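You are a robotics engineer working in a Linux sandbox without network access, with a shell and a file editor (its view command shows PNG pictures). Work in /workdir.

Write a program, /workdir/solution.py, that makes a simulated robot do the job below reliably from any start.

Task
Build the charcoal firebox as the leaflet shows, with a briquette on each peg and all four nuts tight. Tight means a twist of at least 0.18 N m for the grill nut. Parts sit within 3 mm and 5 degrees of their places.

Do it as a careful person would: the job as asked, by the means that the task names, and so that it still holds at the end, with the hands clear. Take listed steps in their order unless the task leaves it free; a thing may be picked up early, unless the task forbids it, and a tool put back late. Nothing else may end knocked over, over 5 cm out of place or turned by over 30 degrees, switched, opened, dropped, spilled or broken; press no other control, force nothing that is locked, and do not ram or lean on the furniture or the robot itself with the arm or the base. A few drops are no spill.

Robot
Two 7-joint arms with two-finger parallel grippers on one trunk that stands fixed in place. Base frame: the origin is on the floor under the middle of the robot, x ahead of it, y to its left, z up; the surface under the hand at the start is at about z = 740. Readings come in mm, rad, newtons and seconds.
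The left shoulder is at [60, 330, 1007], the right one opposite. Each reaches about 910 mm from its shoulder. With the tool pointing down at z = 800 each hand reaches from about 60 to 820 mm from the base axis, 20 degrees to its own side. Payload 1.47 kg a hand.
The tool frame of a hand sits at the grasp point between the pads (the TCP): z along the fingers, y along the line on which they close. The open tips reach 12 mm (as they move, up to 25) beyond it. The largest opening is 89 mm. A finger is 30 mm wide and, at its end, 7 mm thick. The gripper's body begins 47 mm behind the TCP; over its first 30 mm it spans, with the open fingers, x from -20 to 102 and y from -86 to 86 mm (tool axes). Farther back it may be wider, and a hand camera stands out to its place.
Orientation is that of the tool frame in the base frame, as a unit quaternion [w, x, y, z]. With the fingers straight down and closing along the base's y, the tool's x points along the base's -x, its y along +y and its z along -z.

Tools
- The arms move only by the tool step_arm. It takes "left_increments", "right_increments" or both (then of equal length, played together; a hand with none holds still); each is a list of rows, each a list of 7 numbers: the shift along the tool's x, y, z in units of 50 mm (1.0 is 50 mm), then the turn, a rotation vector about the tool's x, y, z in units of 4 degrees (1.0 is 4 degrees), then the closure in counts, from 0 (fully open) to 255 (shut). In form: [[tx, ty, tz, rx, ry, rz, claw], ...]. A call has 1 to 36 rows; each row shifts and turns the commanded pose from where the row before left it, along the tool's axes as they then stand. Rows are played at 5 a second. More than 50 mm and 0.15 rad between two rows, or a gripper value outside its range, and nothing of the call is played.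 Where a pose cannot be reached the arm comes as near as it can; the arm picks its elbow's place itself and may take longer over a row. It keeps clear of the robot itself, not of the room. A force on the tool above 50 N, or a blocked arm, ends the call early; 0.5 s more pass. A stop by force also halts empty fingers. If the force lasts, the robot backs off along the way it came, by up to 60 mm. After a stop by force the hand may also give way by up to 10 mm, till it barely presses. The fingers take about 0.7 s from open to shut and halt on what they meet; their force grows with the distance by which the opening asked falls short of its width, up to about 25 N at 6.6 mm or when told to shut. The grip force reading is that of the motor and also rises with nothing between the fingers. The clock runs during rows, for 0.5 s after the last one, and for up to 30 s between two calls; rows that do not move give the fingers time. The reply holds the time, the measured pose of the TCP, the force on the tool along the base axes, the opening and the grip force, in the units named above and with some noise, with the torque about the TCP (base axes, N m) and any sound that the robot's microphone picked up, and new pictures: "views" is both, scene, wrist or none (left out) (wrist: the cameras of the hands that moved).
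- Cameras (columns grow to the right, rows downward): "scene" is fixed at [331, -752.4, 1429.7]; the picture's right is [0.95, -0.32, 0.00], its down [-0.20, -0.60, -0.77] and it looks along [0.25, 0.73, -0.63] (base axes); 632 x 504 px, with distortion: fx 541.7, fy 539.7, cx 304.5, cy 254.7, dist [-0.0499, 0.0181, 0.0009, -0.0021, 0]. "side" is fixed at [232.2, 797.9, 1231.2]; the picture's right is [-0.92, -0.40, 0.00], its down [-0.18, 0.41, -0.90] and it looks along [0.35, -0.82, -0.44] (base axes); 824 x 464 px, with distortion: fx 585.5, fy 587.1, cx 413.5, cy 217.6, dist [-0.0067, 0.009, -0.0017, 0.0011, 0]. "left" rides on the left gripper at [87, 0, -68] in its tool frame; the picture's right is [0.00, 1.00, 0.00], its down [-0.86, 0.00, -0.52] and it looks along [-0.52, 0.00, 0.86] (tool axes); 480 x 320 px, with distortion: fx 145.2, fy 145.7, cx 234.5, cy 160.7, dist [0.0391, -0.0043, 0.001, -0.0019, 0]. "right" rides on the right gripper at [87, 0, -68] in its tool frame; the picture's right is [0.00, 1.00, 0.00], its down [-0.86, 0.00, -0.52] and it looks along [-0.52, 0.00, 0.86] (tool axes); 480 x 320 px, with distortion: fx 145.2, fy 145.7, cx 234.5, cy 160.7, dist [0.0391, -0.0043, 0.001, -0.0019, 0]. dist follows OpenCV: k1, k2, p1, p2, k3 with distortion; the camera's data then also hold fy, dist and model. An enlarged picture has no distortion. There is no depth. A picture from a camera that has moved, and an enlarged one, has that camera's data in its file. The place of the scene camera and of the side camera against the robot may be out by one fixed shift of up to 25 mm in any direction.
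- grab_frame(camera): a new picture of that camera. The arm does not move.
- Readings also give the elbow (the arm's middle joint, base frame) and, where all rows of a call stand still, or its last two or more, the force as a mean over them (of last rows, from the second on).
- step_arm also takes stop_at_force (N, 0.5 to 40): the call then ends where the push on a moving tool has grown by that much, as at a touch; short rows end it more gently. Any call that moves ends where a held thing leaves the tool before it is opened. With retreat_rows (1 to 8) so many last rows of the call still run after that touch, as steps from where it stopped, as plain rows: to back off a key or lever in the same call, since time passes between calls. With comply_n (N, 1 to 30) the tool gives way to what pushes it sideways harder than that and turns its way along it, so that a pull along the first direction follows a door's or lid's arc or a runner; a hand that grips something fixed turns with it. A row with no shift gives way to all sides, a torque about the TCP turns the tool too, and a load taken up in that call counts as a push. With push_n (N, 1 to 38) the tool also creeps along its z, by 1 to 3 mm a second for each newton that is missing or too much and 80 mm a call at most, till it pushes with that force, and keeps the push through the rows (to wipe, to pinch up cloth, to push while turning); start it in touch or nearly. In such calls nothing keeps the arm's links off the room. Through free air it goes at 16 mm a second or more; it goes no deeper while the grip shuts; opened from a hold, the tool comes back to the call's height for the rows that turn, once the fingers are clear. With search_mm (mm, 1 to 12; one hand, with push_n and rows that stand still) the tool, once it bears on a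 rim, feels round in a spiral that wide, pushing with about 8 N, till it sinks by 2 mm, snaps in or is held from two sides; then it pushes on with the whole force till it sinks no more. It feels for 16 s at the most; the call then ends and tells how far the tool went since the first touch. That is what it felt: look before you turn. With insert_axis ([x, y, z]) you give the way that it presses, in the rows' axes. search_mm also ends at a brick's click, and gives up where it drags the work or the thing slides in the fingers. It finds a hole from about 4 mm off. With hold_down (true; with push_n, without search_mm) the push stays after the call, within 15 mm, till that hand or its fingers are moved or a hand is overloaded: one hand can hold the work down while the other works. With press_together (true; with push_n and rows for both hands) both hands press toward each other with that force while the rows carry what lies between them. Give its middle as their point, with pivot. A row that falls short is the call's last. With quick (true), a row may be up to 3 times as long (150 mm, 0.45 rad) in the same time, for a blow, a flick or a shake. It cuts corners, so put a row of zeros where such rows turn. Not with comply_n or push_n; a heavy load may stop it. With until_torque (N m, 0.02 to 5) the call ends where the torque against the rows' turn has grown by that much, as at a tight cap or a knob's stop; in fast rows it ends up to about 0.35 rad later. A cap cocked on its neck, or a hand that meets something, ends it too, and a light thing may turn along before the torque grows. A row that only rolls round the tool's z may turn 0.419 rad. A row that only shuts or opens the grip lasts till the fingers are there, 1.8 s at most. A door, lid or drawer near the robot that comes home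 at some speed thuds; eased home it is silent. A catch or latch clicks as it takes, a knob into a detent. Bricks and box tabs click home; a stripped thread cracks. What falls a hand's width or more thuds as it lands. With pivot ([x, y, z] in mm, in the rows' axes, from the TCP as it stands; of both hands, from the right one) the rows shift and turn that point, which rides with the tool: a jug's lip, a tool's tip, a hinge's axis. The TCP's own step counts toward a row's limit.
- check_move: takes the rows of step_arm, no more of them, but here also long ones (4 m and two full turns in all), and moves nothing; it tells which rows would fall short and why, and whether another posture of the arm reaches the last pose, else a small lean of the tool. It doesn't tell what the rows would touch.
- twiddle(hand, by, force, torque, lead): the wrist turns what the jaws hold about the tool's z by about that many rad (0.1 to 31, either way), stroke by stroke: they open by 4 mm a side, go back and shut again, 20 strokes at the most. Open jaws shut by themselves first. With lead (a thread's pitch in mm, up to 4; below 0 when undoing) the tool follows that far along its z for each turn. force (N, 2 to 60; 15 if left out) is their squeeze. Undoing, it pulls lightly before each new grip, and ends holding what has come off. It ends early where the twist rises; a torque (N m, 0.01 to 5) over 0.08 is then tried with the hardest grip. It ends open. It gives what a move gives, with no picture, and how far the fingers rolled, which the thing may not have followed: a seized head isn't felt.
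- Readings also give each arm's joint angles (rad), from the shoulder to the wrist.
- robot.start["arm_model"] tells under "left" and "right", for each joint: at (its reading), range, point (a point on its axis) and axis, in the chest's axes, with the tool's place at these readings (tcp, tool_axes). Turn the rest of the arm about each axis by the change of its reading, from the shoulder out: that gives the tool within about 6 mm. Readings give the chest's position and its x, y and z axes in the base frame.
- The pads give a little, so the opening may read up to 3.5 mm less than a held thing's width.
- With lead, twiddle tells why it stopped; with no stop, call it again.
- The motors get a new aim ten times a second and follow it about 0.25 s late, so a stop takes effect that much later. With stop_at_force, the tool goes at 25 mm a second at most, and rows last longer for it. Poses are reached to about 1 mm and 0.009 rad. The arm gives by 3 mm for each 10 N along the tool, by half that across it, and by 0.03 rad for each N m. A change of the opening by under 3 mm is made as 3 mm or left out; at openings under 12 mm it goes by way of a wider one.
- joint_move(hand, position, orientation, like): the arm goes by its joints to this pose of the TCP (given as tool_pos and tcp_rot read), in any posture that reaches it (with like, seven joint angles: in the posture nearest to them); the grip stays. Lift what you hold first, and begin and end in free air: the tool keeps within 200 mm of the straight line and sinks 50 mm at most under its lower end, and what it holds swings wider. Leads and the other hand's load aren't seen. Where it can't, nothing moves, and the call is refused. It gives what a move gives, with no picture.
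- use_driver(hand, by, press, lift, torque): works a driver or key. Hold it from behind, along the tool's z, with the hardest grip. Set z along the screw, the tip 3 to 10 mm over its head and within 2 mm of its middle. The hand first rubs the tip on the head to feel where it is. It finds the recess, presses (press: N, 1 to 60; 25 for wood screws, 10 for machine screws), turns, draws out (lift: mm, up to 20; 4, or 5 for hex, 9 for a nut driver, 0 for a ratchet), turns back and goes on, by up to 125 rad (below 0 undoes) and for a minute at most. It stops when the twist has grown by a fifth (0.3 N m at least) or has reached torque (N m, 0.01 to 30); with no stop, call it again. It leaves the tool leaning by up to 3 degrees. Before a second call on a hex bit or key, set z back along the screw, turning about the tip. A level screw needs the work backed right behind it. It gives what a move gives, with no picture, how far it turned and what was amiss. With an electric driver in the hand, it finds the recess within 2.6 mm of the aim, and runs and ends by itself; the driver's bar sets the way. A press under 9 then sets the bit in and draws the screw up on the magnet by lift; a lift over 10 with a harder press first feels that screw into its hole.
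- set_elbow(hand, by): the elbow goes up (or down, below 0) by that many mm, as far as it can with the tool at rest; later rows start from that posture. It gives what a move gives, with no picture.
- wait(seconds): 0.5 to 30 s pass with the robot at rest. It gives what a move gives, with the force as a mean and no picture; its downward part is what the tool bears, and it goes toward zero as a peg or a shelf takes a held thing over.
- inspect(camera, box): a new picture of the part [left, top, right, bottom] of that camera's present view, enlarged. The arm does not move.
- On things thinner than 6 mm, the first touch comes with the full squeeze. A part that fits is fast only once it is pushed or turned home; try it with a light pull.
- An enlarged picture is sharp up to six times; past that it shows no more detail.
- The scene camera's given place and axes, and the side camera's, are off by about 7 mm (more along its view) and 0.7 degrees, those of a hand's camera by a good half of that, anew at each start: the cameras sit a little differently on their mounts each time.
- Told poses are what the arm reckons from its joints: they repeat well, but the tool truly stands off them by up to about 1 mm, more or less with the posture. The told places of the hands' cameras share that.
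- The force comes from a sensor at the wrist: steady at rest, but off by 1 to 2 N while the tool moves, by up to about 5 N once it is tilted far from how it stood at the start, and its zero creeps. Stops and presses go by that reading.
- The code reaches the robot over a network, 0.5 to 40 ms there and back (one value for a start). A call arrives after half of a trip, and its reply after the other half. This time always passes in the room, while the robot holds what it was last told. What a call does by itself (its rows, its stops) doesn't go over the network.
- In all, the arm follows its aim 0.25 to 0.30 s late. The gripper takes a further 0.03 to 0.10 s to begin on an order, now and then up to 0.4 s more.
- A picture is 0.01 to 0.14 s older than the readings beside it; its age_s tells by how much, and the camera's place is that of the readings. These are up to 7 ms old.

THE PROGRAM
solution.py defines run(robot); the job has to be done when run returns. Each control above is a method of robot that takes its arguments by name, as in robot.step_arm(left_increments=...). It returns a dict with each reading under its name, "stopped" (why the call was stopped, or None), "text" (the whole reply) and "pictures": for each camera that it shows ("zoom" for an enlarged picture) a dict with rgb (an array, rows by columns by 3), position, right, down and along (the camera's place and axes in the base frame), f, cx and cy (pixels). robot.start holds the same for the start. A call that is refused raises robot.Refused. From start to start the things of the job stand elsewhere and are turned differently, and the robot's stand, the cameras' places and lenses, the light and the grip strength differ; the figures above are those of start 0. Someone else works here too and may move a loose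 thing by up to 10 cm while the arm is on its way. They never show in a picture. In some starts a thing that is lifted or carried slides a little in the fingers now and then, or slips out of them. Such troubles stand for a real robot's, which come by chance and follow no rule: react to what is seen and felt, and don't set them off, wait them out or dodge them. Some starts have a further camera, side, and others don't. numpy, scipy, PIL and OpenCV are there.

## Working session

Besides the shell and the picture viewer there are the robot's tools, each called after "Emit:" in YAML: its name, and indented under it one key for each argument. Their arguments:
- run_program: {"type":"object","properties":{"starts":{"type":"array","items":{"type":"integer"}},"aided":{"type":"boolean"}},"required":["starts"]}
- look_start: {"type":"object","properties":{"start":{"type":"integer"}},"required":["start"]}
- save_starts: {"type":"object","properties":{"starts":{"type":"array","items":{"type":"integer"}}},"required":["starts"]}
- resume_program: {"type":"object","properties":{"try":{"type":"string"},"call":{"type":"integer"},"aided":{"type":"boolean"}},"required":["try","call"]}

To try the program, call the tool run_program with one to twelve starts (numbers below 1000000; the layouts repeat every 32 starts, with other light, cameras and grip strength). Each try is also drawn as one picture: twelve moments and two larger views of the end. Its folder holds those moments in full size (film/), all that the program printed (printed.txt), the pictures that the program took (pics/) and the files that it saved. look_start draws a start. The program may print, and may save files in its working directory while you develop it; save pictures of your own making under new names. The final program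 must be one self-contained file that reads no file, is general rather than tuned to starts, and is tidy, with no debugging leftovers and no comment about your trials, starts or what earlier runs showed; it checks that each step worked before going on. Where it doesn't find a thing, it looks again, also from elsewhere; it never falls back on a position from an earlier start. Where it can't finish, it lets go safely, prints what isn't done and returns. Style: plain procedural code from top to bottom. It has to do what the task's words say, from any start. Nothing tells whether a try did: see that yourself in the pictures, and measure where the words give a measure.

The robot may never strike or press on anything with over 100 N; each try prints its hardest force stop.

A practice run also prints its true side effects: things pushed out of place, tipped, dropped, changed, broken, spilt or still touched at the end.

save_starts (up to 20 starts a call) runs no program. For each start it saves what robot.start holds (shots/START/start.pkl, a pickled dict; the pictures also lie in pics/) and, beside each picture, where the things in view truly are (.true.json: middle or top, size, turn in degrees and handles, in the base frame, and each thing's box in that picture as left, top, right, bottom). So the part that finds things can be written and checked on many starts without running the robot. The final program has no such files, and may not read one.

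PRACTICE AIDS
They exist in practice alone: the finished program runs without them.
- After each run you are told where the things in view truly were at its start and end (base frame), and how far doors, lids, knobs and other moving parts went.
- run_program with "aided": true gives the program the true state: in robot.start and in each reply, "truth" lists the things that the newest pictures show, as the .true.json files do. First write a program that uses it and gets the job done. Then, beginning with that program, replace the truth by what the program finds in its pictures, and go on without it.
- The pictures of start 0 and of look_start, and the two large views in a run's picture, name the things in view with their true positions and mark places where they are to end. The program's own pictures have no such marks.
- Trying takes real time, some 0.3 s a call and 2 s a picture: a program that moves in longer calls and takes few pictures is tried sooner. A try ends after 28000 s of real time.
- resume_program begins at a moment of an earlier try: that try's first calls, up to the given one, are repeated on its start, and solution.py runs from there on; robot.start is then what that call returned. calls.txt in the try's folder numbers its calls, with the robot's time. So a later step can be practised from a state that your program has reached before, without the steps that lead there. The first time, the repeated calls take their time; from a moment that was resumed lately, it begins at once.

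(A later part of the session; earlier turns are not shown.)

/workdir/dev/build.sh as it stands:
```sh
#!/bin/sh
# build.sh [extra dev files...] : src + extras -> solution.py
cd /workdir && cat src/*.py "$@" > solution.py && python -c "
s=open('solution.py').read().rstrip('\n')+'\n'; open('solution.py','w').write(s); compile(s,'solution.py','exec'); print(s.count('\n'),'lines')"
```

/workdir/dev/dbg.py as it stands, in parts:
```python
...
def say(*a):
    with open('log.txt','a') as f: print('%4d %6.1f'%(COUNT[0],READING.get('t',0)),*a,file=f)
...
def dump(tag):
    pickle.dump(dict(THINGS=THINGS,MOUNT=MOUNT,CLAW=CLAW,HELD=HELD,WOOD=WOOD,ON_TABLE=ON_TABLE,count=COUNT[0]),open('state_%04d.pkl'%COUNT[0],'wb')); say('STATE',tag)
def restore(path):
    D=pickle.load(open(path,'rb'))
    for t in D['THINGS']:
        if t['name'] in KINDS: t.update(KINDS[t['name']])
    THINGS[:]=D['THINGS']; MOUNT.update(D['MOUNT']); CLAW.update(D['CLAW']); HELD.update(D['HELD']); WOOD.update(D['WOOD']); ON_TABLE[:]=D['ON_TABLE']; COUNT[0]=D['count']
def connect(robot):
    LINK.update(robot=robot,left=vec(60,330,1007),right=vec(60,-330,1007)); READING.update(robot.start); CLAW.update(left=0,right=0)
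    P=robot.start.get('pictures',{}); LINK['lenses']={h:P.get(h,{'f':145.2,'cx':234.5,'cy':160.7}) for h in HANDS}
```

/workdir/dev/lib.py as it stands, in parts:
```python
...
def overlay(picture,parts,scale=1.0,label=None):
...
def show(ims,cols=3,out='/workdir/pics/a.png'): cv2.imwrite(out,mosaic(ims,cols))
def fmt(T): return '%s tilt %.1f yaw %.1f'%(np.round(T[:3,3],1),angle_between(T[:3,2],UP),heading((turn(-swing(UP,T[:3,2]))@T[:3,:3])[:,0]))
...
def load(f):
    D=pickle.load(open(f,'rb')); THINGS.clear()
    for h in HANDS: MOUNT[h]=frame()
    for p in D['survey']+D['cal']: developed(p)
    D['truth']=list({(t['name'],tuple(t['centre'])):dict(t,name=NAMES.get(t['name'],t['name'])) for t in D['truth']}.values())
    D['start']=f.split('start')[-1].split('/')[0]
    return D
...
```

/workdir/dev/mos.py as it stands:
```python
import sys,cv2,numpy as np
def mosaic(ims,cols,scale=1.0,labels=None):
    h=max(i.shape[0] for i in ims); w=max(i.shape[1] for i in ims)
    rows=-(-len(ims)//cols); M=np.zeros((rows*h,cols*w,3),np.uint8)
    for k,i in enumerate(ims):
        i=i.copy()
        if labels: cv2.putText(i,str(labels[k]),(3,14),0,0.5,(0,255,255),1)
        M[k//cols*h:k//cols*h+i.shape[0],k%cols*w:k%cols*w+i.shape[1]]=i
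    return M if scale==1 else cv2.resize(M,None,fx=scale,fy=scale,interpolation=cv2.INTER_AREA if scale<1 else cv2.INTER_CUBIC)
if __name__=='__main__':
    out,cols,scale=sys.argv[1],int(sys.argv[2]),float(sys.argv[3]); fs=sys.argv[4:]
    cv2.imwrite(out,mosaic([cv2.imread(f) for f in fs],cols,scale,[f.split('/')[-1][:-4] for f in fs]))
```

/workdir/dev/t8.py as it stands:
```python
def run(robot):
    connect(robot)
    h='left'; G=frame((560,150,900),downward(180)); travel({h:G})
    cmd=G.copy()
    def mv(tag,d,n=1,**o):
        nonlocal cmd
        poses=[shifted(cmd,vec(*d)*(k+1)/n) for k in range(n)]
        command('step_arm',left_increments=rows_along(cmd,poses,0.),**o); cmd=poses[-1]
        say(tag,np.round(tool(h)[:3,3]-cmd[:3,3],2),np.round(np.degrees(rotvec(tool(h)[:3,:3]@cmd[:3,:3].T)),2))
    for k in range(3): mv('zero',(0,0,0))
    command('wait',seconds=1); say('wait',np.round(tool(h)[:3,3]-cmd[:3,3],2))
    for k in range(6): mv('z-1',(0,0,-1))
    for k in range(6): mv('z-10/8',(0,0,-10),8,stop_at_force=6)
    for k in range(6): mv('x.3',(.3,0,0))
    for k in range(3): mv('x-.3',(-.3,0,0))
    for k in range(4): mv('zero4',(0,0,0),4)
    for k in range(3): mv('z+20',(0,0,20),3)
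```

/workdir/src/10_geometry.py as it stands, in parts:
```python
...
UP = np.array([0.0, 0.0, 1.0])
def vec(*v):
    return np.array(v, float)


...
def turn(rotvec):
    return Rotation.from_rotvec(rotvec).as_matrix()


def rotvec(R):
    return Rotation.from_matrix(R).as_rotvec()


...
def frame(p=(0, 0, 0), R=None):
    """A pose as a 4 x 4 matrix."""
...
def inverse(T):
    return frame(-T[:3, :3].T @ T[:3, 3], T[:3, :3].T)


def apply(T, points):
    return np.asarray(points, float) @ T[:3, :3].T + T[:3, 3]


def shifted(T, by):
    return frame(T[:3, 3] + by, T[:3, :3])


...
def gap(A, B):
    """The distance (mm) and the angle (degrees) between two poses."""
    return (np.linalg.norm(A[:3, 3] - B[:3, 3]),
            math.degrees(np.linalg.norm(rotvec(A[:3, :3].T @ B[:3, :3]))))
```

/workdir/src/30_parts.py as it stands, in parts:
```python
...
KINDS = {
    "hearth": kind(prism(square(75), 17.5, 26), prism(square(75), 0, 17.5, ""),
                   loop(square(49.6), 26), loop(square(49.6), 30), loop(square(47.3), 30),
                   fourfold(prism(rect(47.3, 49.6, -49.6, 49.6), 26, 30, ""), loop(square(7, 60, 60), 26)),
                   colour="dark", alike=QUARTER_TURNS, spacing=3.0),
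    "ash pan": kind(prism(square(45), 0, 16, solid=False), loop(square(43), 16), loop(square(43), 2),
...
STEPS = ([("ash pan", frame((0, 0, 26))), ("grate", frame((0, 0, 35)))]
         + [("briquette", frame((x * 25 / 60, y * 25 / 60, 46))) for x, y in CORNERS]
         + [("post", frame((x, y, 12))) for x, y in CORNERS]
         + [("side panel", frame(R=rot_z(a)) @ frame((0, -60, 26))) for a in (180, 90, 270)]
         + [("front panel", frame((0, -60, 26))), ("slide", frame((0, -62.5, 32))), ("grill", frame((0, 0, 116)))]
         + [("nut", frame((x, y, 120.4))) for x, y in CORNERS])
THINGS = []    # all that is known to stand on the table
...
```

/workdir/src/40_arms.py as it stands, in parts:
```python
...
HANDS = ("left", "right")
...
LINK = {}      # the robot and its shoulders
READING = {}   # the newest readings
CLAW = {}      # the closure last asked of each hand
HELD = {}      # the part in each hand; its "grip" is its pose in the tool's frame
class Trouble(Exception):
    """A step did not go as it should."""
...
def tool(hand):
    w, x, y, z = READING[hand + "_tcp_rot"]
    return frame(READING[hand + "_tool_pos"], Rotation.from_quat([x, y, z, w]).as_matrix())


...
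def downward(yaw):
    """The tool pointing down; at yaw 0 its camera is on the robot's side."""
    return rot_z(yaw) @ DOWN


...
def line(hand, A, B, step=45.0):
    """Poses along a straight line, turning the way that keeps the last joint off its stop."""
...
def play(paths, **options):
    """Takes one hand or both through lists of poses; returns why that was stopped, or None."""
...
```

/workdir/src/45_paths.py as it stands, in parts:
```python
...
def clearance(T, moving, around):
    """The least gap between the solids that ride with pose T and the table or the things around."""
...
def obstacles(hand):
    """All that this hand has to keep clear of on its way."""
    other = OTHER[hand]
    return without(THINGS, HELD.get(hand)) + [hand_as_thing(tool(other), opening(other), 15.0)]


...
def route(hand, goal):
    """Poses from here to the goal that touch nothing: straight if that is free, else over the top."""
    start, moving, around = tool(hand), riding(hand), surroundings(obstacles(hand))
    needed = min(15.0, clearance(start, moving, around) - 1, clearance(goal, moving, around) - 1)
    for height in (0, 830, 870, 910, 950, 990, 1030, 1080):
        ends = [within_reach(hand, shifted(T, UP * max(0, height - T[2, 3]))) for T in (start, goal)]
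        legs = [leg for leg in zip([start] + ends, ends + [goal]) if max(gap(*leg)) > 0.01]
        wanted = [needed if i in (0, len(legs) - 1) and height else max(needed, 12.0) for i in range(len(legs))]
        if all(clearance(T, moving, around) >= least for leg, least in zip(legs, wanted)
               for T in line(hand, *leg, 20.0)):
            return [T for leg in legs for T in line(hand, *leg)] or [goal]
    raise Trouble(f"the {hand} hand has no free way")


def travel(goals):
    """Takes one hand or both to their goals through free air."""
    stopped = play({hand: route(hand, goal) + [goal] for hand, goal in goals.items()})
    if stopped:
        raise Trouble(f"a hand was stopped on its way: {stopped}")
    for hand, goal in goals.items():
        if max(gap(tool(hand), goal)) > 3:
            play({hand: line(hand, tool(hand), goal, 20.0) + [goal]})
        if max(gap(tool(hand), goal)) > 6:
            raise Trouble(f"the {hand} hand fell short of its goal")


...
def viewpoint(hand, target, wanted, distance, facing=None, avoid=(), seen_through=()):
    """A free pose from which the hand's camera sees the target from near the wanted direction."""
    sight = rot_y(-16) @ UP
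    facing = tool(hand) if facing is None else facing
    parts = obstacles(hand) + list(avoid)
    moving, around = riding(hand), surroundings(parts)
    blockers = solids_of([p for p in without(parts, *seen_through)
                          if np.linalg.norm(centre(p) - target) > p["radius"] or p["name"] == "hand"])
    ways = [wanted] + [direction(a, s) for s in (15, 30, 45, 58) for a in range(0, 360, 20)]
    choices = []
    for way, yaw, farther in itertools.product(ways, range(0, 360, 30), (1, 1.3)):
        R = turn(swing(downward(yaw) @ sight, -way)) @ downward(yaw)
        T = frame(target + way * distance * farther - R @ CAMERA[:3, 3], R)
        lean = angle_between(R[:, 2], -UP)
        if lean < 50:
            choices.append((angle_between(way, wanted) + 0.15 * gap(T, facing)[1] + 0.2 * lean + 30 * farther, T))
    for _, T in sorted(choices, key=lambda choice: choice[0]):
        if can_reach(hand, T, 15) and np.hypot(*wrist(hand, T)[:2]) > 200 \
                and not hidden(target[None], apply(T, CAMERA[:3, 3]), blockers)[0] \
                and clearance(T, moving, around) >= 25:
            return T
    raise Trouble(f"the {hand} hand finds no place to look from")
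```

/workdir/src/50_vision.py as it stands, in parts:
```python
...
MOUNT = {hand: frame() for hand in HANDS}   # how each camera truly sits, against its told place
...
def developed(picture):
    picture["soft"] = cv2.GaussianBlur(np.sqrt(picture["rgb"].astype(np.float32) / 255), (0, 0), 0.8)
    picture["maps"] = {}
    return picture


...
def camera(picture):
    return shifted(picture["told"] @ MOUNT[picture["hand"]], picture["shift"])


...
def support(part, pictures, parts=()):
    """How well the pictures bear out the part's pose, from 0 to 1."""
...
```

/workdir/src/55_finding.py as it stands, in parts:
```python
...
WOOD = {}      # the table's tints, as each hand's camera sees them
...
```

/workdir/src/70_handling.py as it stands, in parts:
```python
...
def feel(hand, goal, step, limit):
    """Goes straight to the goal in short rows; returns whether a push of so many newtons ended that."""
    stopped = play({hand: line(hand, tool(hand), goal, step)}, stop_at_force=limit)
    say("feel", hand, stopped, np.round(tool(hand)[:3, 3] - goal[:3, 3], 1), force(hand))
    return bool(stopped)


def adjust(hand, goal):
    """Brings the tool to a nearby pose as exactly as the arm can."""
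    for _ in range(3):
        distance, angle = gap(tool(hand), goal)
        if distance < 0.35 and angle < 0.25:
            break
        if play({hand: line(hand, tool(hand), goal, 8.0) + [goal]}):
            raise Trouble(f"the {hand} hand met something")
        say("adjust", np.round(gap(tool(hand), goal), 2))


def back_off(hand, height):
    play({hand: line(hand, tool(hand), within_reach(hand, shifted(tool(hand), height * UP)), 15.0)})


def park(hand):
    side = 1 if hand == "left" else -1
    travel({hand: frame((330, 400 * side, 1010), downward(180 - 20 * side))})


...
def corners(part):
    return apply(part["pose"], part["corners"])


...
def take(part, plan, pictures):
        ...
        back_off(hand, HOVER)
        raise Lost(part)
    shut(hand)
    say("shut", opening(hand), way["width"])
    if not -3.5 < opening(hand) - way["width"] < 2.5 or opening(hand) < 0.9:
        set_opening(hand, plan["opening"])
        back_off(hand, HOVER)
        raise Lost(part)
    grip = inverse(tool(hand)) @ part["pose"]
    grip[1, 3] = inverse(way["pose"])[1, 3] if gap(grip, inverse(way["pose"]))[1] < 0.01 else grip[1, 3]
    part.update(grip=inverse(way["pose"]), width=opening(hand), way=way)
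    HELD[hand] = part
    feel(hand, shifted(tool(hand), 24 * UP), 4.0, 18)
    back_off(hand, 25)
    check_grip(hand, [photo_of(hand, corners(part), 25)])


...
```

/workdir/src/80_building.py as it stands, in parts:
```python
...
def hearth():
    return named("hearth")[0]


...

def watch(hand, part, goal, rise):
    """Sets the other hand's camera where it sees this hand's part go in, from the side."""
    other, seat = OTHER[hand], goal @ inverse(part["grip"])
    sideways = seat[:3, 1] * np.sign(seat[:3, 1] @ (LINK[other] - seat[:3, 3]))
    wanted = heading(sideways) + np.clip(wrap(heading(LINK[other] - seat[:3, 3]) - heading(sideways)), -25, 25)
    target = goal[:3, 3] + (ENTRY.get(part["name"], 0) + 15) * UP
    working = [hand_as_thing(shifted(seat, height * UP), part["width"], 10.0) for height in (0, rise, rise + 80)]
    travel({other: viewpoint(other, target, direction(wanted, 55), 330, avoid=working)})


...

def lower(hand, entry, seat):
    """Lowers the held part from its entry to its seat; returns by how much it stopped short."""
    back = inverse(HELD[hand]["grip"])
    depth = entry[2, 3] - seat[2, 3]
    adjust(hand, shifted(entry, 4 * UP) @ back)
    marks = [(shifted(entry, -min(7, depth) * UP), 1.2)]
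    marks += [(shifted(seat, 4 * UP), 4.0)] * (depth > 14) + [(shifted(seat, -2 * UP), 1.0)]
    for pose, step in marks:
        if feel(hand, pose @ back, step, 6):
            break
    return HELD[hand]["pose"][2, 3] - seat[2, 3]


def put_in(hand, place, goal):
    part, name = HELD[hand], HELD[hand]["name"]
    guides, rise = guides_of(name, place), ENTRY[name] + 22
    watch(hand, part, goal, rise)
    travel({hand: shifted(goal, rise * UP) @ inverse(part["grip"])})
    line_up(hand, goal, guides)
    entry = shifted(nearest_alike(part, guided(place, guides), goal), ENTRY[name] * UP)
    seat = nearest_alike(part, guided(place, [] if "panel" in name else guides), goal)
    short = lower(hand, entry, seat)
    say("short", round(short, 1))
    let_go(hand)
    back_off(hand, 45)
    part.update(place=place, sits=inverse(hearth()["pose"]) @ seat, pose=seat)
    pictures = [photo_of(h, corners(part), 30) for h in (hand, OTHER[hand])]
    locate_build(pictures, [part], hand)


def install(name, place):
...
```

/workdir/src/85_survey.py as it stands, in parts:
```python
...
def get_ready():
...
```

View /workdir/start0/pics/000_scene.png

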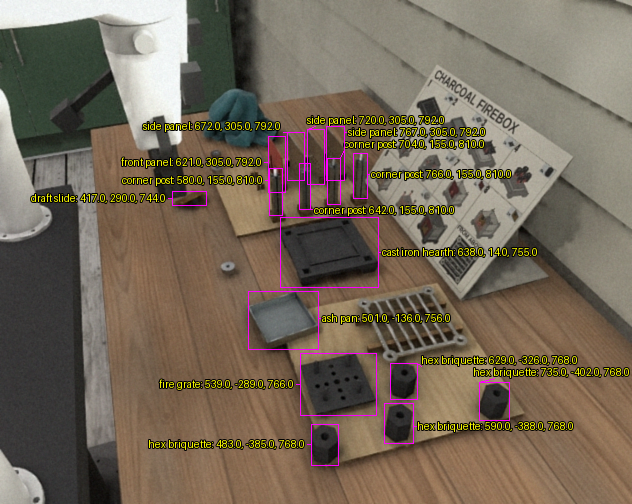

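```bash
cd /workdir; sed -i "s/    h='left'; G=/    park('right'); h='left'; G=/" dev/t8.py; dev/build.sh dev/dbg.py dev/t8.py
```

```text
1478 lines
```

Emit:
resume_program:
  try: "011_start26"
  call: 25

```text
start 26: the program ran to its end; ended at 85 s after 34 calls; force stops 0; side effects: none; picture: runs/013_start26/film.png
truly, at the start (base frame, mm): cast iron hearth middle [520.0, 149.0, 755.0], turned -90.0 degrees; corner post middle [580.0, 305.0, 810.0], turned -90.0 degrees; corner post middle [642.0, 305.0, 810.0], turned -90.0 degrees; corner post middle [704.0, 305.0, 810.0], turned -90.0 degrees; corner post middle [766.0, 305.0, 810.0], turned -90.0 degrees; side panel middle [672.0, 455.0, 792.0], turned -90.0 degrees; side panel middle [720.0, 455.0, 792.0], turned -90.0 degrees; side panel middle [768.0, 455.0, 792.0], turned -90.0 degrees; front panel middle [621.0, 455.0, 792.0], turned -90.0 degrees; draft slide middle [398.0, 517.0, 744.0], turned -54.0 degrees; ash pan middle [537.0, -5.0, 756.0], turned -90.0 degrees; fire grate middle [537.0, -126.0, 766.0], turned -90.0 degrees; hex briquette middle [526.0, -208.0, 768.0], turned -143.0 degrees; hex briquette middle [686.0, -170.0, 768.0], turned 168.0 degrees; hex briquette middle [631.0, -166.0, 768.0], turned 89.0 degrees; hex briquette middle [731.0, -275.0, 760.0], turned -131.0 degrees
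truly, at the end (base frame, mm): cast iron hearth middle [520.0, 149.0, 755.0], turned -90.0 degrees; corner post middle [580.0, 305.0, 810.0], turned -90.0 degrees; corner post middle [642.0, 305.0, 810.0], turned -90.0 degrees; corner post middle [704.0, 305.0, 810.0], turned -90.0 degrees; corner post middle [766.0, 305.0, 810.0], turned -90.0 degrees; side panel middle [672.0, 455.0, 792.0], turned -90.0 degrees; side panel middle [720.0, 455.0, 792.0], turned -90.0 degrees; side panel middle [768.0, 455.0, 792.0], turned -90.0 degrees; front panel middle [621.0, 455.0, 792.0], turned -90.0 degrees; draft slide middle [398.0, 517.0, 744.0], turned -54.0 degrees; ash pan middle [537.0, -5.0, 756.0], turned -90.0 degrees; fire grate middle [537.0, -126.0, 766.0], turned -90.0 degrees; hex briquette middle [526.0, -208.0, 768.0], turned -143.0 degrees; hex briquette middle [686.0, -170.0, 768.0], turned 168.0 degrees; hex briquette middle [631.0, -166.0, 768.0], turned 89.0 degrees; hex briquette middle [731.0, -275.0, 760.0], turned -131.0 degrees
```

```bash
cd /workdir; cat runs/013_start26/log.txt; cat runs/013_start26/printed.txt
```

```text
   3   49.2 zero [ 0.9  0.3 -0.7] [0.   0.23 0.23]
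   4   50.0 zero [ 0.9  0.3 -0.7] [0.   0.23 0.23]
   5   50.7 zero [ 0.9  0.3 -0.7] [0.   0.23 0.23]
   6   52.2 wait [ 0.9  0.3 -0.7]
   7   53.0 z-1 [ 1.1  0.4 -0.8] [0.   0.23 0.23]
   8   53.7 z-1 [ 0.9  0.5 -1. ] [0.   0.23 0.23]
   9   54.5 z-1 [ 0.9  0.6 -1.1] [0.   0.23 0.23]
  10   55.2 z-1 [ 0.8  0.4 -1.1] [0.   0.23 0.23]
  11   56.0 z-1 [0.8 0.4 0. ] [0.   0.23 0.23]
  12   56.7 z-1 [ 0.8  0.5 -0.8] [0.   0.23 0.23]
  13   58.9 z-10/8 [ 0.7  0.9 -0.4] [0.   0.23 0.23]
  14   61.0 z-10/8 [1.4 0.6 0.7] [0.   0.23 0.23]
  15   63.2 z-10/8 [1.1 1.  0.5] [0.   0.23 0.23]
  16   65.3 z-10/8 [1.2 0.4 1. ] [0.   0.23 0.23]
  17   67.5 z-10/8 [1.1 0.6 1.1] [0.   0.23 0.23]
  18   69.7 z-10/8 [1.5 0.6 2.3] [0.   0.23 0.23]
  19   70.4 x.3 [1.3 0.6 2.5] [0.   0.23 0.23]
  20   71.2 x.3 [1.2 0.6 1.3] [0.   0.23 0.23]
  21   71.9 x.3 [0.9 0.7 1.4] [0.   0.23 0.23]
  22   72.7 x.3 [1.3 0.4 1.4] [0.   0.23 0.23]
  23   73.4 x.3 [1.1 0.5 1.5] [0.   0.23 0.23]
  24   74.2 x.3 [0.8 0.5 1.5] [0.   0.23 0.23]
  25   74.9 x-.3 [1.1 0.5 1.5] [0.   0.23 0.23]
  26   75.7 x-.3 [1.4 0.5 1.5] [0.   0.23 0.23]
  27   76.4 x-.3 [0.9 0.7 1.5] [0.   0.23 0.23]
  28   77.8 zero4 [0.8 0.7 1.4] [0.   0.23 0.23]
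  29   79.1 zero4 [0.8 0.7 1.4] [0.   0.23 0.23]
  30   80.5 zero4 [0.8 0.7 1.4] [0.   0.23 0.23]
  31   81.8 zero4 [0.8 0.7 1.4] [0.   0.23 0.23]
  32   83.0 z+20 [0.8 1.  1.9] [0.   0.23 0.23]
  33   84.1 z+20 [1.2 0.8 2.2] [0.   0.11 0.23]
  34   85.3 z+20 [0.7 0.5 2.5] [0.   0.11 0.23]
```

```bash
cd /workdir; python - <<'E'
import re
s=open('src/70_handling.py').read()
a=s.index('def adjust'); b=s.index('def back_off')
s=s[:a]+'''def adjust(hand, goal, points=np.zeros((1, 3))):
    """Brings points that ride with the tool over the places that they have at the goal, as exactly as it can."""
    for attempt in range(5):
        here, there = apply(tool(hand), points), apply(goal, points)
        say("adjust", np.round((there - here).mean(0), 2), np.round(np.abs(there - here)[:, :2].max(), 2), np.round(np.degrees(rotvec(goal[:3, :3] @ tool(hand)[:3, :3].T)), 2))
        twist = rotvec(goal[:3, :3] @ tool(hand)[:3, :3].T)
        if np.linalg.norm(twist[:2]) < 0.01:
            twist[:2] = 0
            if np.linalg.norm((there - here)[:, :2], axis=1).max() < 0.3 + 0.06 * attempt \\
                    and abs((there - here)[:, 2].mean()) < 1.5:
                break
        aim = frame(there.mean(0) - turn(twist) @ here.mean(0), turn(twist)) @ tool(hand)
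        if play({hand: line(hand, tool(hand), aim, 8.0)}):
            raise Trouble(f"the {hand} hand met something")


'''+s[b:]
s=s.replace('''    grip = inverse(tool(hand)) @ part["pose"]
    grip[1, 3] = inverse(way["pose"])[1, 3] if gap(grip, inverse(way["pose"]))[1] < 0.01 else grip[1, 3]
''','')
open('src/70_handling.py','w').write(s)
s=open('src/80_building.py').read()
a=s.index('def lower'); b=s.index('def put_in')
s=s[:a]+'''def lower(hand, entry, seat):
    """Lowers the held part from its entry to its seat; returns by how much it stopped short."""
    part = HELD[hand]
    height = corners(part)[:, 2]
    leading = apply(part["grip"], part["corners"][height < height.min() + 3])
    above = shifted(entry, 4 * UP)
    adjust(hand, above @ inverse(part["grip"]), leading)
    start, depth = tool(hand), entry[2, 3] - seat[2, 3]
    marks = [(shifted(entry, -min(7, depth) * UP), 1.2), (shifted(seat, 4 * UP), 4.0), (shifted(seat, -2 * UP), 1.0)]
    for pose, step in marks if depth > 14 else marks[2:]:
        if feel(hand, pose @ inverse(above) @ start, step, 6):
            break
    return part["pose"][2, 3] - seat[2, 3]


'''+s[b:]
open('src/80_building.py','w').write(s)
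E
cat > dev/t7.py <<'E'
RESUME,FIRST,LAST='/workdir/runs/011_start26/state_0025.pkl',0,6
def run(robot):
    connect(robot)
    try:
        if RESUME: restore(RESUME)
        else: get_ready(); dump('ready')
        for name,place in STEPS[FIRST:LAST]:
            install(name,place); dump(name)
    except Exception:
        say(traceback.format_exc()); print(traceback.format_exc()[-600:])
E
dev/build.sh dev/dbg.py dev/t7.py
```

```text
1476 lines
```

Emit:
resume_program:
  try: "011_start26"
  call: 25

```text
start 26: the program ran to its end; ended at 139 s after 74 calls; force stops 0; side effects: fb coal0 is still touched; picture: runs/014_start26/film.png
truly, at the start (base frame, mm): cast iron hearth middle [520.0, 149.0, 755.0], turned -90.0 degrees; corner post middle [580.0, 305.0, 810.0], turned -90.0 degrees; corner post middle [642.0, 305.0, 810.0], turned -90.0 degrees; corner post middle [704.0, 305.0, 810.0], turned -90.0 degrees; corner post middle [766.0, 305.0, 810.0], turned -90.0 degrees; side panel middle [672.0, 455.0, 792.0], turned -90.0 degrees; side panel middle [720.0, 455.0, 792.0], turned -90.0 degrees; side panel middle [768.0, 455.0, 792.0], turned -90.0 degrees; front panel middle [621.0, 455.0, 792.0], turned -90.0 degrees; draft slide middle [398.0, 517.0, 744.0], turned -54.0 degrees; ash pan middle [537.0, -5.0, 756.0], turned -90.0 degrees; fire grate middle [537.0, -126.0, 766.0], turned -90.0 degrees; hex briquette middle [526.0, -208.0, 768.0], turned -143.0 degrees; hex briquette middle [686.0, -170.0, 768.0], turned 168.0 degrees; hex briquette middle [631.0, -166.0, 768.0], turned 89.0 degrees; hex briquette middle [731.0, -275.0, 760.0], turned -131.0 degrees
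truly, at the end (base frame, mm): cast iron hearth middle [520.0, 149.0, 755.0], turned -90.0 degrees; corner post middle [580.0, 305.0, 810.0], turned -90.0 degrees; corner post middle [642.0, 305.0, 810.0], turned -90.0 degrees; corner post middle [704.0, 305.0, 810.0], turned -90.0 degrees; corner post middle [766.0, 305.0, 810.0], turned -90.0 degrees; side panel middle [672.0, 455.0, 792.0], turned -90.0 degrees; side panel middle [720.0, 455.0, 792.0], turned -90.0 degrees; side panel middle [768.0, 455.0, 792.0], turned -90.0 degrees; front panel middle [621.0, 455.0, 792.0], turned -90.0 degrees; draft slide middle [398.0, 517.0, 744.0], turned -54.0 degrees; ash pan middle [521.0, 148.0, 774.0], turned -90.0 degrees; fire grate middle [522.0, 149.0, 793.0], turned -90.0 degrees; hex briquette middle [526.0, -208.0, 817.0], turned -142.0 degrees; hex briquette middle [686.0, -170.0, 768.0], turned 168.0 degrees; hex briquette middle [631.0, -166.0, 768.0], turned 89.0 degrees; hex briquette middle [731.0, -275.0, 760.0], turned -131.0 degrees
install
    put_in(plan["hand"], place, plan["goal"])
    ~~~~~~^^^^^^^^^^^^^^^^^^^^^^^^^^^^^^^^^^^
  File "solution.py", line 1363, in put_in
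    travel({hand: shifted(goal, rise * UP) @ inverse(part["grip"])})
    ~~~~~~^^^^^^^^^^^^^^^^^^^^^^^^^^^^^^^^^^^^^^^^^^^^^^^^^^^^^^^^^^
  File "solution.py", line 531, in travel
    stopped = play({hand: route(hand, goal) + [goal] for hand, goal in goals.items()})
                          ~~~~~^^^^^^^^^^^^
  File "solution.py", line 526, in route
    raise Trouble(f"the {hand} hand has no free way")
<run_path>.Trouble: the right hand has no free way
```

```bash
cd /workdir; cat runs/014_start26/log.txt | head -80; ls runs/014_start26
```

```text
  30   51.7 refit ash pan [0.65] [-0.4 -0.5  0.6] [537.2  -4.7 748.1] tilt 0.0 yaw 90.1
  30   51.7 plan ash pan left 4.6 16.0 [537.1  39.3 780.6] tilt 0.0 yaw -179.9 [520.4 193.6 798.6] tilt 0.1 yaw 179.8
  33   55.0 last look 0.73 [0.3 0. ]
  33   55.0 adjust [  0.08  -0.41 -10.41] 0.41 [ 0.22  0.07 -0.29]
  34   56.0 adjust [ 0.38  0.49 -0.11] 0.49 [0.22 0.07 0.17]
  35   56.7 adjust [ 0.28 -0.71  0.09] 0.71 [0.22 0.07 0.17]
  36   57.6 adjust [-0.42  0.29  0.19] 0.42 [0.22 0.07 0.17]
  37   58.4 adjust [-0.32  0.49  0.19] 0.49 [ 0.22  0.07 -0.41]
  39   61.1 feel left None [-0.3  0.1 -0.6] [ 0.3  0.1 -0.2]
  40   62.2 feel left None [-0.1 -0.5 -0.2] [-0.1  0.  -0.1]
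  41   63.4 shut 2.2 2
  42   65.1 feel left None [0.5 0.9 0.3] [-0.1 -0.1 -1.4]
  44   66.1 grip [0.59, 0.71, 0.61, 0.7] [ 0.3 -0.4 -0.2] [ 1.1  0.4 -0. ]
  48   72.0 grip [0.73, 0.67, 0.67, 0.59] [ 0.2  0.5 -0.3] [ 0.2 -0.1  0. ]
  48   72.0 build [2.23 0.05] [0.45, 0.67] [0.5 0.5 0.1] []
  48   72.0 adjust [  0.14  -2.75 -17.61] 2.76 [-0.   -0.15  0.01]
  49   73.8 adjust [-0.36  0.35 -0.91] 0.37 [-0.   -0.15  0.01]
  50   74.6 adjust [-0.36  0.55  0.29] 0.56 [-0.   -0.15  0.01]
  51   75.3 adjust [ 0.74 -0.05  0.19] 0.75 [-0.   -0.15  0.01]
  52   76.1 adjust [-0.16  0.45  0.19] 0.46 [-0.   -0.15  0.01]
  53   78.9 feel left stopped in row 10 (left hand): the force on the tool changed by as much as was asked; the commanded pose now lies on the row's line, as far along as the tool got [0.5 1.1 2.5] [0.1 0.6 0.3]
  53   78.9 short 0.3
  57   81.0 build [2.43 0.11] [0.49, 0.52] [-0.9  1.8 -1.5] [array([-0.5,  0.3,  0.7])]
  57   81.0 STATE ash pan
  61   87.3 refit grate [0.69] [-0.3  0.1 -0.1] [ 537.1 -125.6  748.2] tilt 0.1 yaw 0.0
  61   87.3 plan grate right 0.7 88.8 [ 537.  -125.7  780.1] tilt 0.1 yaw -135.0 [519.5 147.5 804.7] tilt 0.1 yaw -135.2
  64   90.0 last look 0.73 [0.5 0. ]
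  64   90.0 adjust [ 1.   -0.29 -9.21] 1.0 [-0.14 -0.33 -0.18]
  65   91.0 adjust [0.   0.21 0.09] 0.21 [-0.07 -0.18  0.33]
  66   92.7 feel right None [ 0.1 -0.1 -0.1] [0.1 0.  0. ]
  67   93.9 feel right None [-0.2 -0.5  0.1] [ 0.  -0.6 -0.2]
  68   95.6 shut 78.8 78.8
  69   97.3 feel right None [ 0.9 -0.2  0.2] [ 0.  0. -3.]
  71   98.3 grip [0.75, 0.69, 0.69, 0.69] [ 0.1 -0.5  0.9] [ 0.1 -0.1 -0.1]
  75  107.8 grip [0.75, 0.69, 0.69, 0.69] [ 0.1 -0.  -0.5] [ 0.1  0.  -0. ]
  75  107.8 build [2.41 0.09] [0.46, 0.68, 0.69] [0.2 0.1 0.2] [array([-1.6,  0.5,  0. ])]
  75  107.8 adjust [  1.1   0.8 -15.9] 1.26 [ 0.1   0.   -0.22]
  76  109.3 adjust [0.3 0.1 0.5] 0.51 [0.1  0.   0.29]
  77  110.1 adjust [-0.74  0.22 -0.7 ] 0.9 [-0.05  0.07 -0.22]
  78  110.8 adjust [0.32 0.04 0.4 ] 0.53 [-0.   -0.04  0.29]
  79  111.6 adjust [ 0.02 -0.26  0.1 ] 0.42 [-0.   -0.04 -0.22]
  80  114.7 feel right None [0.9 0.3 2.2] [-0.3 -0.5  0.9]
  80  114.7 short 0.1
  84  116.8 build [2.68 0.08] [0.63, 0.66] [0.2 0.4 0.1] [array([0.5, 1.5, 0.1])]
  84  116.8 STATE grate
  88  122.5 refit briquette [0.61, 0.61] [-0.2  0.1  0.4] [ 526.7 -207.4  746.8] tilt 0.1 yaw 37.5
  88  122.5 plan briquette right 0.8 47.0 [ 526.6 -207.4  792.3] tilt 0.1 yaw -172.5 [545.4 124.7 831.3] tilt 0.1 yaw -120.2
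  91  126.0 last look 0.61 [0.8 0.1]
  91  126.0 adjust [-0.75 -0.55 -9.69] 0.75 [0.28 0.24 0.16]
  92  127.0 adjust [-0.05  0.25 -0.39] 0.25 [0.27 0.36 0.04]
  93  129.0 feel right None [-0.6 -0.6  0.2] [-0.2 -0.2 -0.2]
  94  130.3 feel right None [0.2 0.5 0.4] [-0.4 -0.4 -0.3]
  95  131.7 shut 32.9 33
  96  133.4 feel right None [ 0.  -0.1 -0.3] [-0.1 -0.4 -0.8]
  98  134.4 grip [0.64, 0.58, 0.56, 0.52] [-0.9 -0.2  0.3] [0.3 0.3 0.5]
  99  138.6 Traceback (most recent call last):
  File "solution.py", line 1474, in run
    install(name,place); dump(name)
    ~~~~~~~^^^^^^^^^^^^
  File "solution.py", line 1385, in install
    put_in(plan["hand"], place, plan["goal"])
    ~~~~~~^^^^^^^^^^^^^^^^^^^^^^^^^^^^^^^^^^^
  File "solution.py", line 1363, in put_in
    travel({hand: shifted(goal, rise * UP) @ inverse(part["grip"])})
    ~~~~~~^^^^^^^^^^^^^^^^^^^^^^^^^^^^^^^^^^^^^^^^^^^^^^^^^^^^^^^^^^
  File "solution.py", line 531, in travel
    stopped = play({hand: route(hand, goal) + [goal] for hand, goal in goals.items()})
                          ~~~~~^^^^^^^^^^^^
  File "solution.py", line 526, in route
    raise Trouble(f"the {hand} hand has no free way")
<run_path>.Trouble: the right hand has no free way

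calls.txt
film
film.png
log.txt
pics
printed.txt
solution.py
state_0057.pkl
state_0084.pkl
v0030_refit.jpg
v0033_last.jpg
v0044_grip.jpg
v0048_build.jpg
v0048_grip.jpg
v0057_build.jpg
v0061_refit.jpg
v0064_last.jpg
v0071_grip.jpg
v0075_build.jpg
v0075_grip.jpg
v0084_build.jpg
v0088_refit.jpg
v0091_last.jpg
v0098_grip.jpg
```

```bash
cd /workdir/runs/014_start26; python ../../dev/mos.py /workdir/pics/a.png 1 1.0 v0048_build.jpg v0057_build.jpg v0075_build.jpg; python -c "
import cv2; print(cv2.imread('v0048_build.jpg').shape)"
```

```text
(320, 960, 3)
```

View /workdir/pics/a.png

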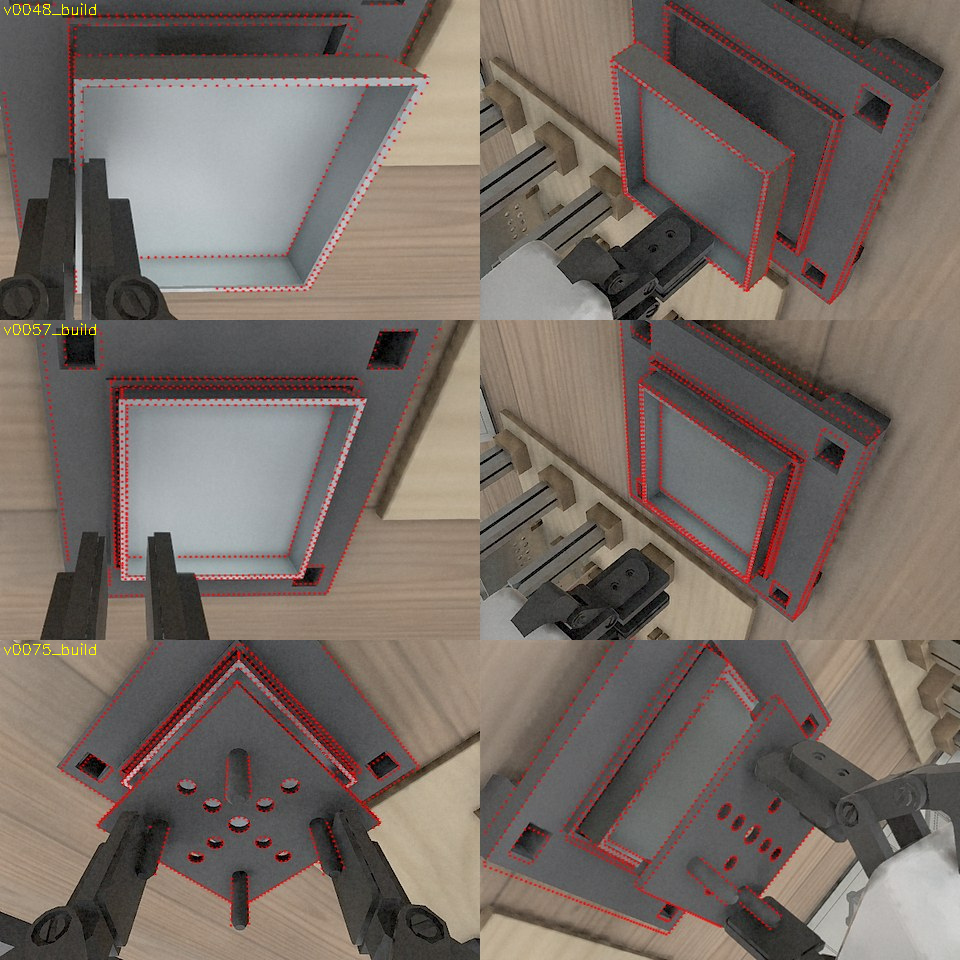

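```bash
cd /workdir; df -h . | tail -1; python - <<'E'
s=open('src/45_paths.py').read()
s=s.replace('''    """Poses from here to the goal that touch nothing: straight if that is free, else over the top."""''','''    """Poses from here to the goal that touch nothing, straight or over the top; None if there are none."""''')
s=s.replace('''            return [T for leg in legs for T in line(hand, *leg)] or [goal]
    raise Trouble(f"the {hand} hand has no free way")
''','''            return [T for leg in legs for T in line(hand, *leg)] + [goal]
    return None
''')
s=s.replace('''    stopped = play({hand: route(hand, goal) + [goal] for hand, goal in goals.items()})
    if stopped:
''','''    paths = {hand: route(hand, goal) for hand, goal in goals.items()}
    if None in paths.values():
        for hand in set(HANDS) - set(goals):
            play({hand: route(hand, parking(hand)) or [tool(hand)]})
        paths = {hand: route(hand, goal) for hand, goal in goals.items()}
    if None in paths.values():
        raise Trouble("a hand has no free way")
    stopped = play(paths)
    if stopped:
''')
s=s.replace('''def travel(goals):''','''def parking(hand):
    side = 1 if hand == "left" else -1
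    return frame((330, 400 * side, 1010), downward(180 - 20 * side))


def travel(goals):''')
s=s.replace('''                and clearance(T, moving, around) >= 25:''','''                and clearance(T, moving, around) >= 25 and route(hand, T):''')
open('src/45_paths.py','w').write(s)
s=open('src/70_handling.py').read()
s=s.replace('''    side = 1 if hand == "left" else -1
    travel({hand: frame((330, 400 * side, 1010), downward(180 - 20 * side))})
''','''    travel({hand: parking(hand)})
''')
open('src/70_handling.py','w').write(s)
s=open('src/80_building.py').read()
s=s.replace('''    watch(hand, part, goal, rise)
    travel({hand: shifted(goal, rise * UP) @ inverse(part["grip"])})
''','''    travel({hand: shifted(goal, rise * UP) @ inverse(part["grip"])})
    watch(hand, part, goal, rise)
''')
open('src/80_building.py','w').write(s)
s=open('dev/dbg.py').read()
s+='''
def slim(o):
    if isinstance(o,dict) and 'rgb' in o: return {k:v for k,v in o.items() if k not in ('soft','maps','colours')}
    if isinstance(o,(list,tuple)): return type(o)(slim(v) for v in o)
    return o
def recorded(f):
    def g(*a,**k):
        pickle.dump(dict(args=slim(a),kw=k,THINGS=THINGS,HELD=HELD,MOUNT=MOUNT,READING=READING,WOOD=WOOD,CLAW=CLAW,lenses={h:{q:LINK['lenses'][h][q] for q in ('f','cx','cy')} for h in HANDS}),open('case_%04d_%s.pkl'%(COUNT[0],f.__name__),'wb'))
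        return f(*a,**k)
    return g
for _n in ('locate_build','check_grip','refit'): globals()[_n]=recorded(globals()[_n])
'''
open('dev/dbg.py','w').write(s)
E
sed -i 's/,0,6$/,0,10/' dev/t7.py; dev/build.sh dev/dbg.py dev/t7.py
```

```text
/dev/vda        252G  1.9G   80G   3% /
1498 lines
```

Emit:
resume_program:
  try: "011_start26"
  call: 25
  aided: true

```text
start 26: the program ran to its end; ended at 104 s after 53 calls; force stops 0; side effects: fb grate is still touched; picture: runs/015_start26/film.png
truly, at the start (base frame, mm): cast iron hearth middle [520.0, 149.0, 755.0], turned -90.0 degrees; corner post middle [580.0, 305.0, 810.0], turned -90.0 degrees; corner post middle [642.0, 305.0, 810.0], turned -90.0 degrees; corner post middle [704.0, 305.0, 810.0], turned -90.0 degrees; corner post middle [766.0, 305.0, 810.0], turned -90.0 degrees; side panel middle [672.0, 455.0, 792.0], turned -90.0 degrees; side panel middle [720.0, 455.0, 792.0], turned -90.0 degrees; side panel middle [768.0, 455.0, 792.0], turned -90.0 degrees; front panel middle [621.0, 455.0, 792.0], turned -90.0 degrees; draft slide middle [398.0, 517.0, 744.0], turned -54.0 degrees; ash pan middle [537.0, -5.0, 756.0], turned -90.0 degrees; fire grate middle [537.0, -126.0, 766.0], turned -90.0 degrees; hex briquette middle [526.0, -208.0, 768.0], turned -143.0 degrees; hex briquette middle [686.0, -170.0, 768.0], turned 168.0 degrees; hex briquette middle [631.0, -166.0, 768.0], turned 89.0 degrees; hex briquette middle [731.0, -275.0, 760.0], turned -131.0 degrees
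truly, at the end (base frame, mm): cast iron hearth middle [520.0, 149.0, 755.0], turned -90.0 degrees; corner post middle [580.0, 305.0, 810.0], turned -90.0 degrees; corner post middle [642.0, 305.0, 810.0], turned -90.0 degrees; corner post middle [704.0, 305.0, 810.0], turned -90.0 degrees; corner post middle [766.0, 305.0, 810.0], turned -90.0 degrees; side panel middle [672.0, 455.0, 792.0], turned -90.0 degrees; side panel middle [720.0, 455.0, 792.0], turned -90.0 degrees; side panel middle [768.0, 455.0, 792.0], turned -90.0 degrees; front panel middle [621.0, 455.0, 792.0], turned -90.0 degrees; draft slide middle [398.0, 517.0, 744.0], turned -54.0 degrees; ash pan middle [521.0, 148.0, 774.0], turned -90.0 degrees; fire grate middle [526.0, 99.0, 819.0], turned -90.0 degrees; hex briquette middle [526.0, -208.0, 768.0], turned -143.0 degrees; hex briquette middle [686.0, -170.0, 768.0], turned 168.0 degrees; hex briquette middle [631.0, -166.0, 768.0], turned 89.0 degrees; hex briquette middle [731.0, -275.0, 760.0], turned -131.0 degrees
st recent call last):
  File "solution.py", line 1496, in run
    install(name,place); dump(name)
    ~~~~~~~^^^^^^^^^^^^
  File "solution.py", line 1396, in install
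    put_in(plan["hand"], place, plan["goal"])
    ~~~~~~^^^^^^^^^^^^^^^^^^^^^^^^^^^^^^^^^^^
  File "solution.py", line 1373, in put_in
    travel({hand: shifted(goal, rise * UP) @ inverse(part["grip"])})
    ~~~~~~^^^^^^^^^^^^^^^^^^^^^^^^^^^^^^^^^^^^^^^^^^^^^^^^^^^^^^^^^^
  File "solution.py", line 550, in travel
    raise Trouble(f"the {hand} hand fell short of its goal")
<run_path>.Trouble: the right hand fell short of its goal
```

```bash
cd /workdir; tail -22 runs/015_start26/log.txt | head -12; tail -8 runs/015_start26/calls.txt | cut -c1-400; cat >> dev/lib.py <<'E'
def case(f):
    D=pickle.load(open(f,'rb')); THINGS[:]=D['THINGS']; HELD.clear(); HELD.update(D['HELD']); MOUNT.update(D['MOUNT']); READING.clear(); READING.update(D['READING']); WOOD.update(D['WOOD']); CLAW.update(D['CLAW']); LINK['lenses']=D['lenses']
    for t in THINGS:
        if t['name'] in KINDS: t.update(KINDS[t['name']])
    for a in D['args']:
        if isinstance(a,list):
            for p in a:
                if isinstance(p,dict) and 'rgb' in p: developed(p)
    return D['args']
E
cd dev; python -c "
from lib import *
a=case(sorted(glob.glob('../runs/015_start26/case_*locate*'))[0]); print(READING['truth'][:3]); print(READING['text'])"
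```

```text
  67   92.1 adjust [0.6  0.45 0.56] 0.6 [0.17 0.09 0.03]
  68   92.9 adjust [-0.8  -0.25 -0.74] 0.8 [0.17 0.09 0.03]
  69   93.6 adjust [ 0.4  -0.55  0.76] 0.55 [0.17 0.09 0.03]
  71   96.3 feel right None [ 0.7  0.2 -0.1] [-0.1 -0.2 -0.2]
  72   97.5 feel right None [0.4 0.4 0.5] [-0.2 -0.2 -0.4]
  73   98.6 shut 78.8 78.8
  74  100.4 feel right None [-0.7 -1.  -0.1] [-0.1 -0.2 -3. ]
  76  101.3 grip [0.76, 0.7, 0.7, 0.7] [-0.4 -0.4  1. ] [-0.4 -0.3  0.4]
  78  104.3 Traceback (most recent call last):
  File "solution.py", line 1496, in run
    install(name,place); dump(name)
    ~~~~~~~^^^^^^^^^^^^
71 96.3 s step_arm
72 97.5 s step_arm
73 98.6 s step_arm
74 100.4 s step_arm
75 101.3 s step_arm
76 101.3 s inspect
77 103.6 s step_arm
78 104.3 s step_arm
[{'name': 'cast iron hearth', 'centre': [520.0, 149.0, 755.0], 'size': [150.0, 150.0, 30.0], 'yaw': -90.0, 'tilt': 0, 'foot_top_z': [740.0, 770.0]}, {'name': 'corner post', 'centre': [580.0, 305.0, 810.0], 'size': [18.0, 18.0, 120.0], 'yaw': -90.0, 'tilt': 0, 'foot_top_z': [750.0, 870.0]}, {'name': 'corner post', 'centre': [642.0, 305.0, 810.0], 'size': [18.0, 18.0, 120.0], 'yaw': -90.0, 'tilt': 0, 'foot_top_z': [750.0, 870.0]}]
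4.64 times; it has an f, cx and cy of its own
```

View /workdir/runs/015_start26/film.png

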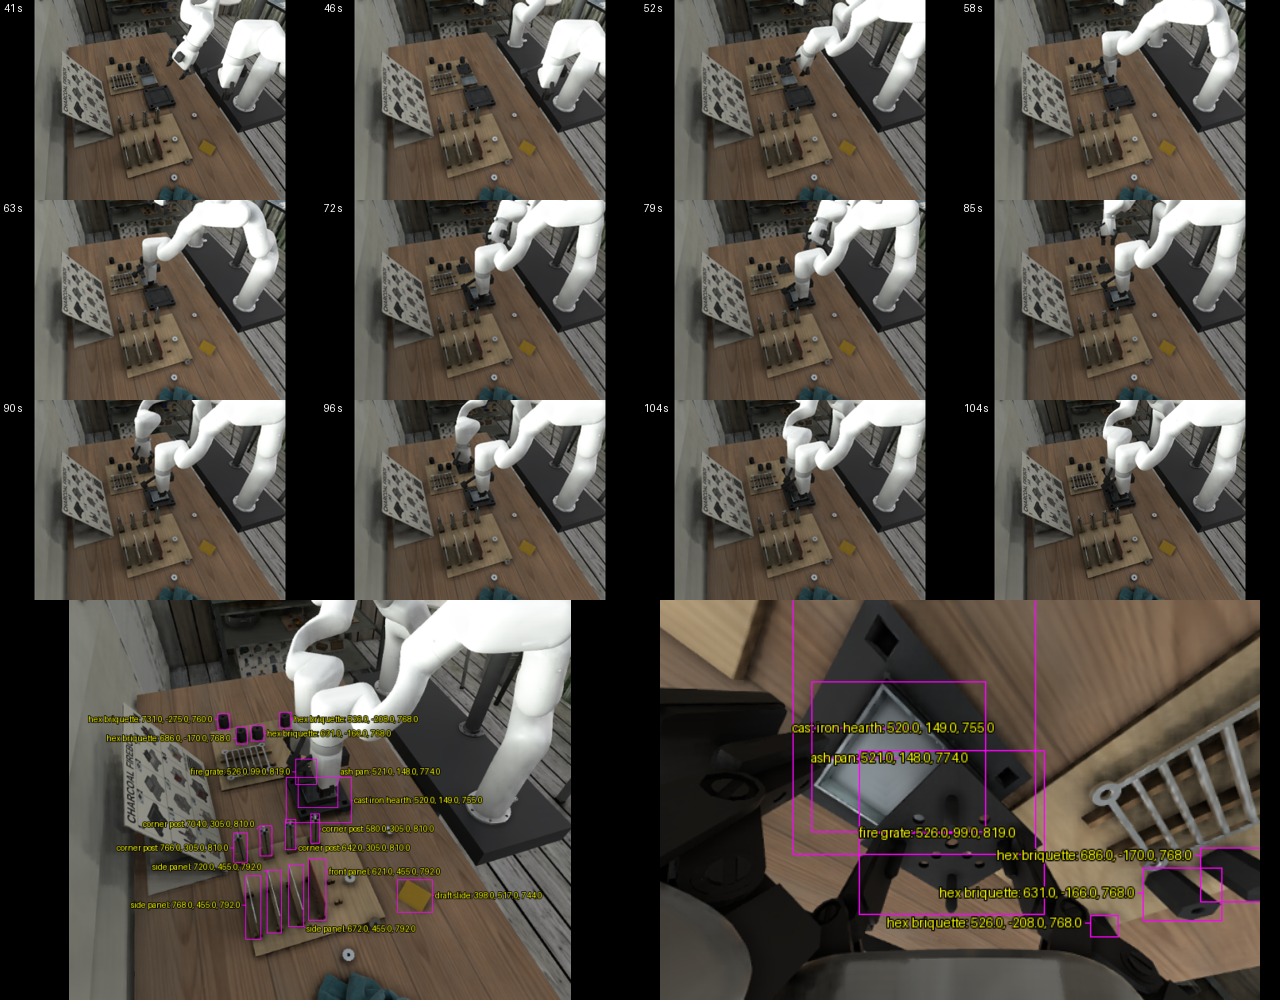

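```bash
cd /workdir; python - <<'E'
s=open('src/45_paths.py').read()
s=s.replace('''    needed = min(15.0, clearance(start, moving, around) - 1, clearance(goal, moving, around) - 1)
''','''    if clearance(goal, moving, around[-1:]) < min(20.0, clearance(goal, moving, [])):
        return None
    needed = min(15.0, clearance(start, moving, around) - 1, clearance(goal, moving, around) - 1)
''')
s=s.replace('''    """All that this hand has to keep clear of on its way."""''','''    """All that this hand has to keep clear of on its way, the other hand last."""''')
open('src/45_paths.py','w').write(s)
E
cd dev; cat > c2.py <<'E'
from lib import *
ims=[]
for f in sorted(glob.glob('../runs/015_start26/case_*locate*')):
    pics,guides,hand=case(f); b=hearth(); P=b['pose'].copy(); print(f,fmt(P),[np.round(p['shift'],1) for p in pics])
    for p in pics:
        p['shift']=np.zeros(3); S=np.zeros((21,21))
        for i in range(21):
            for j in range(21):
                b['pose']=shifted(P,vec(i-10,j-10,0)*.4); S[i,j]=support(b,[p])
        b['pose']=P; i,j=np.unravel_index(S.argmax(),S.shape); print(p['hand'],round(S.max(),2),(i-10)*.4,(j-10)*.4, 'px/mm',p['f']/np.linalg.norm(camera(p)[:3,3]-P[:3,3]))
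        ims+=[overlay(p,[b]),cv2.resize(cv2.applyColorMap((S/0.7*255).clip(0,255).astype(np.uint8),2),(320,320),interpolation=0)]
show(ims,2)
E
python c2.py
```

```text
../runs/015_start26/case_0048_locate_build.pkl [520.2 149.5 740.2] tilt 0.1 yaw -90.2 [array([ 0., -0., -0.]), array([0.2, 0.3, 0. ])]
left 0.57 0.0 0.0 px/mm 2.022923622232208
right 0.55 0.0 -0.8 px/mm 1.8604345483128288
../runs/015_start26/case_0058_locate_build.pkl [520.4 149.4 740.1] tilt 0.1 yaw -90.1 [array([0., 0., 0.]), array([0., 0., 0.])]
left 0.6 0.0 0.4 px/mm 1.8188878328266245
right 0.61 0.0 0.0 px/mm 1.6245607386269547
```

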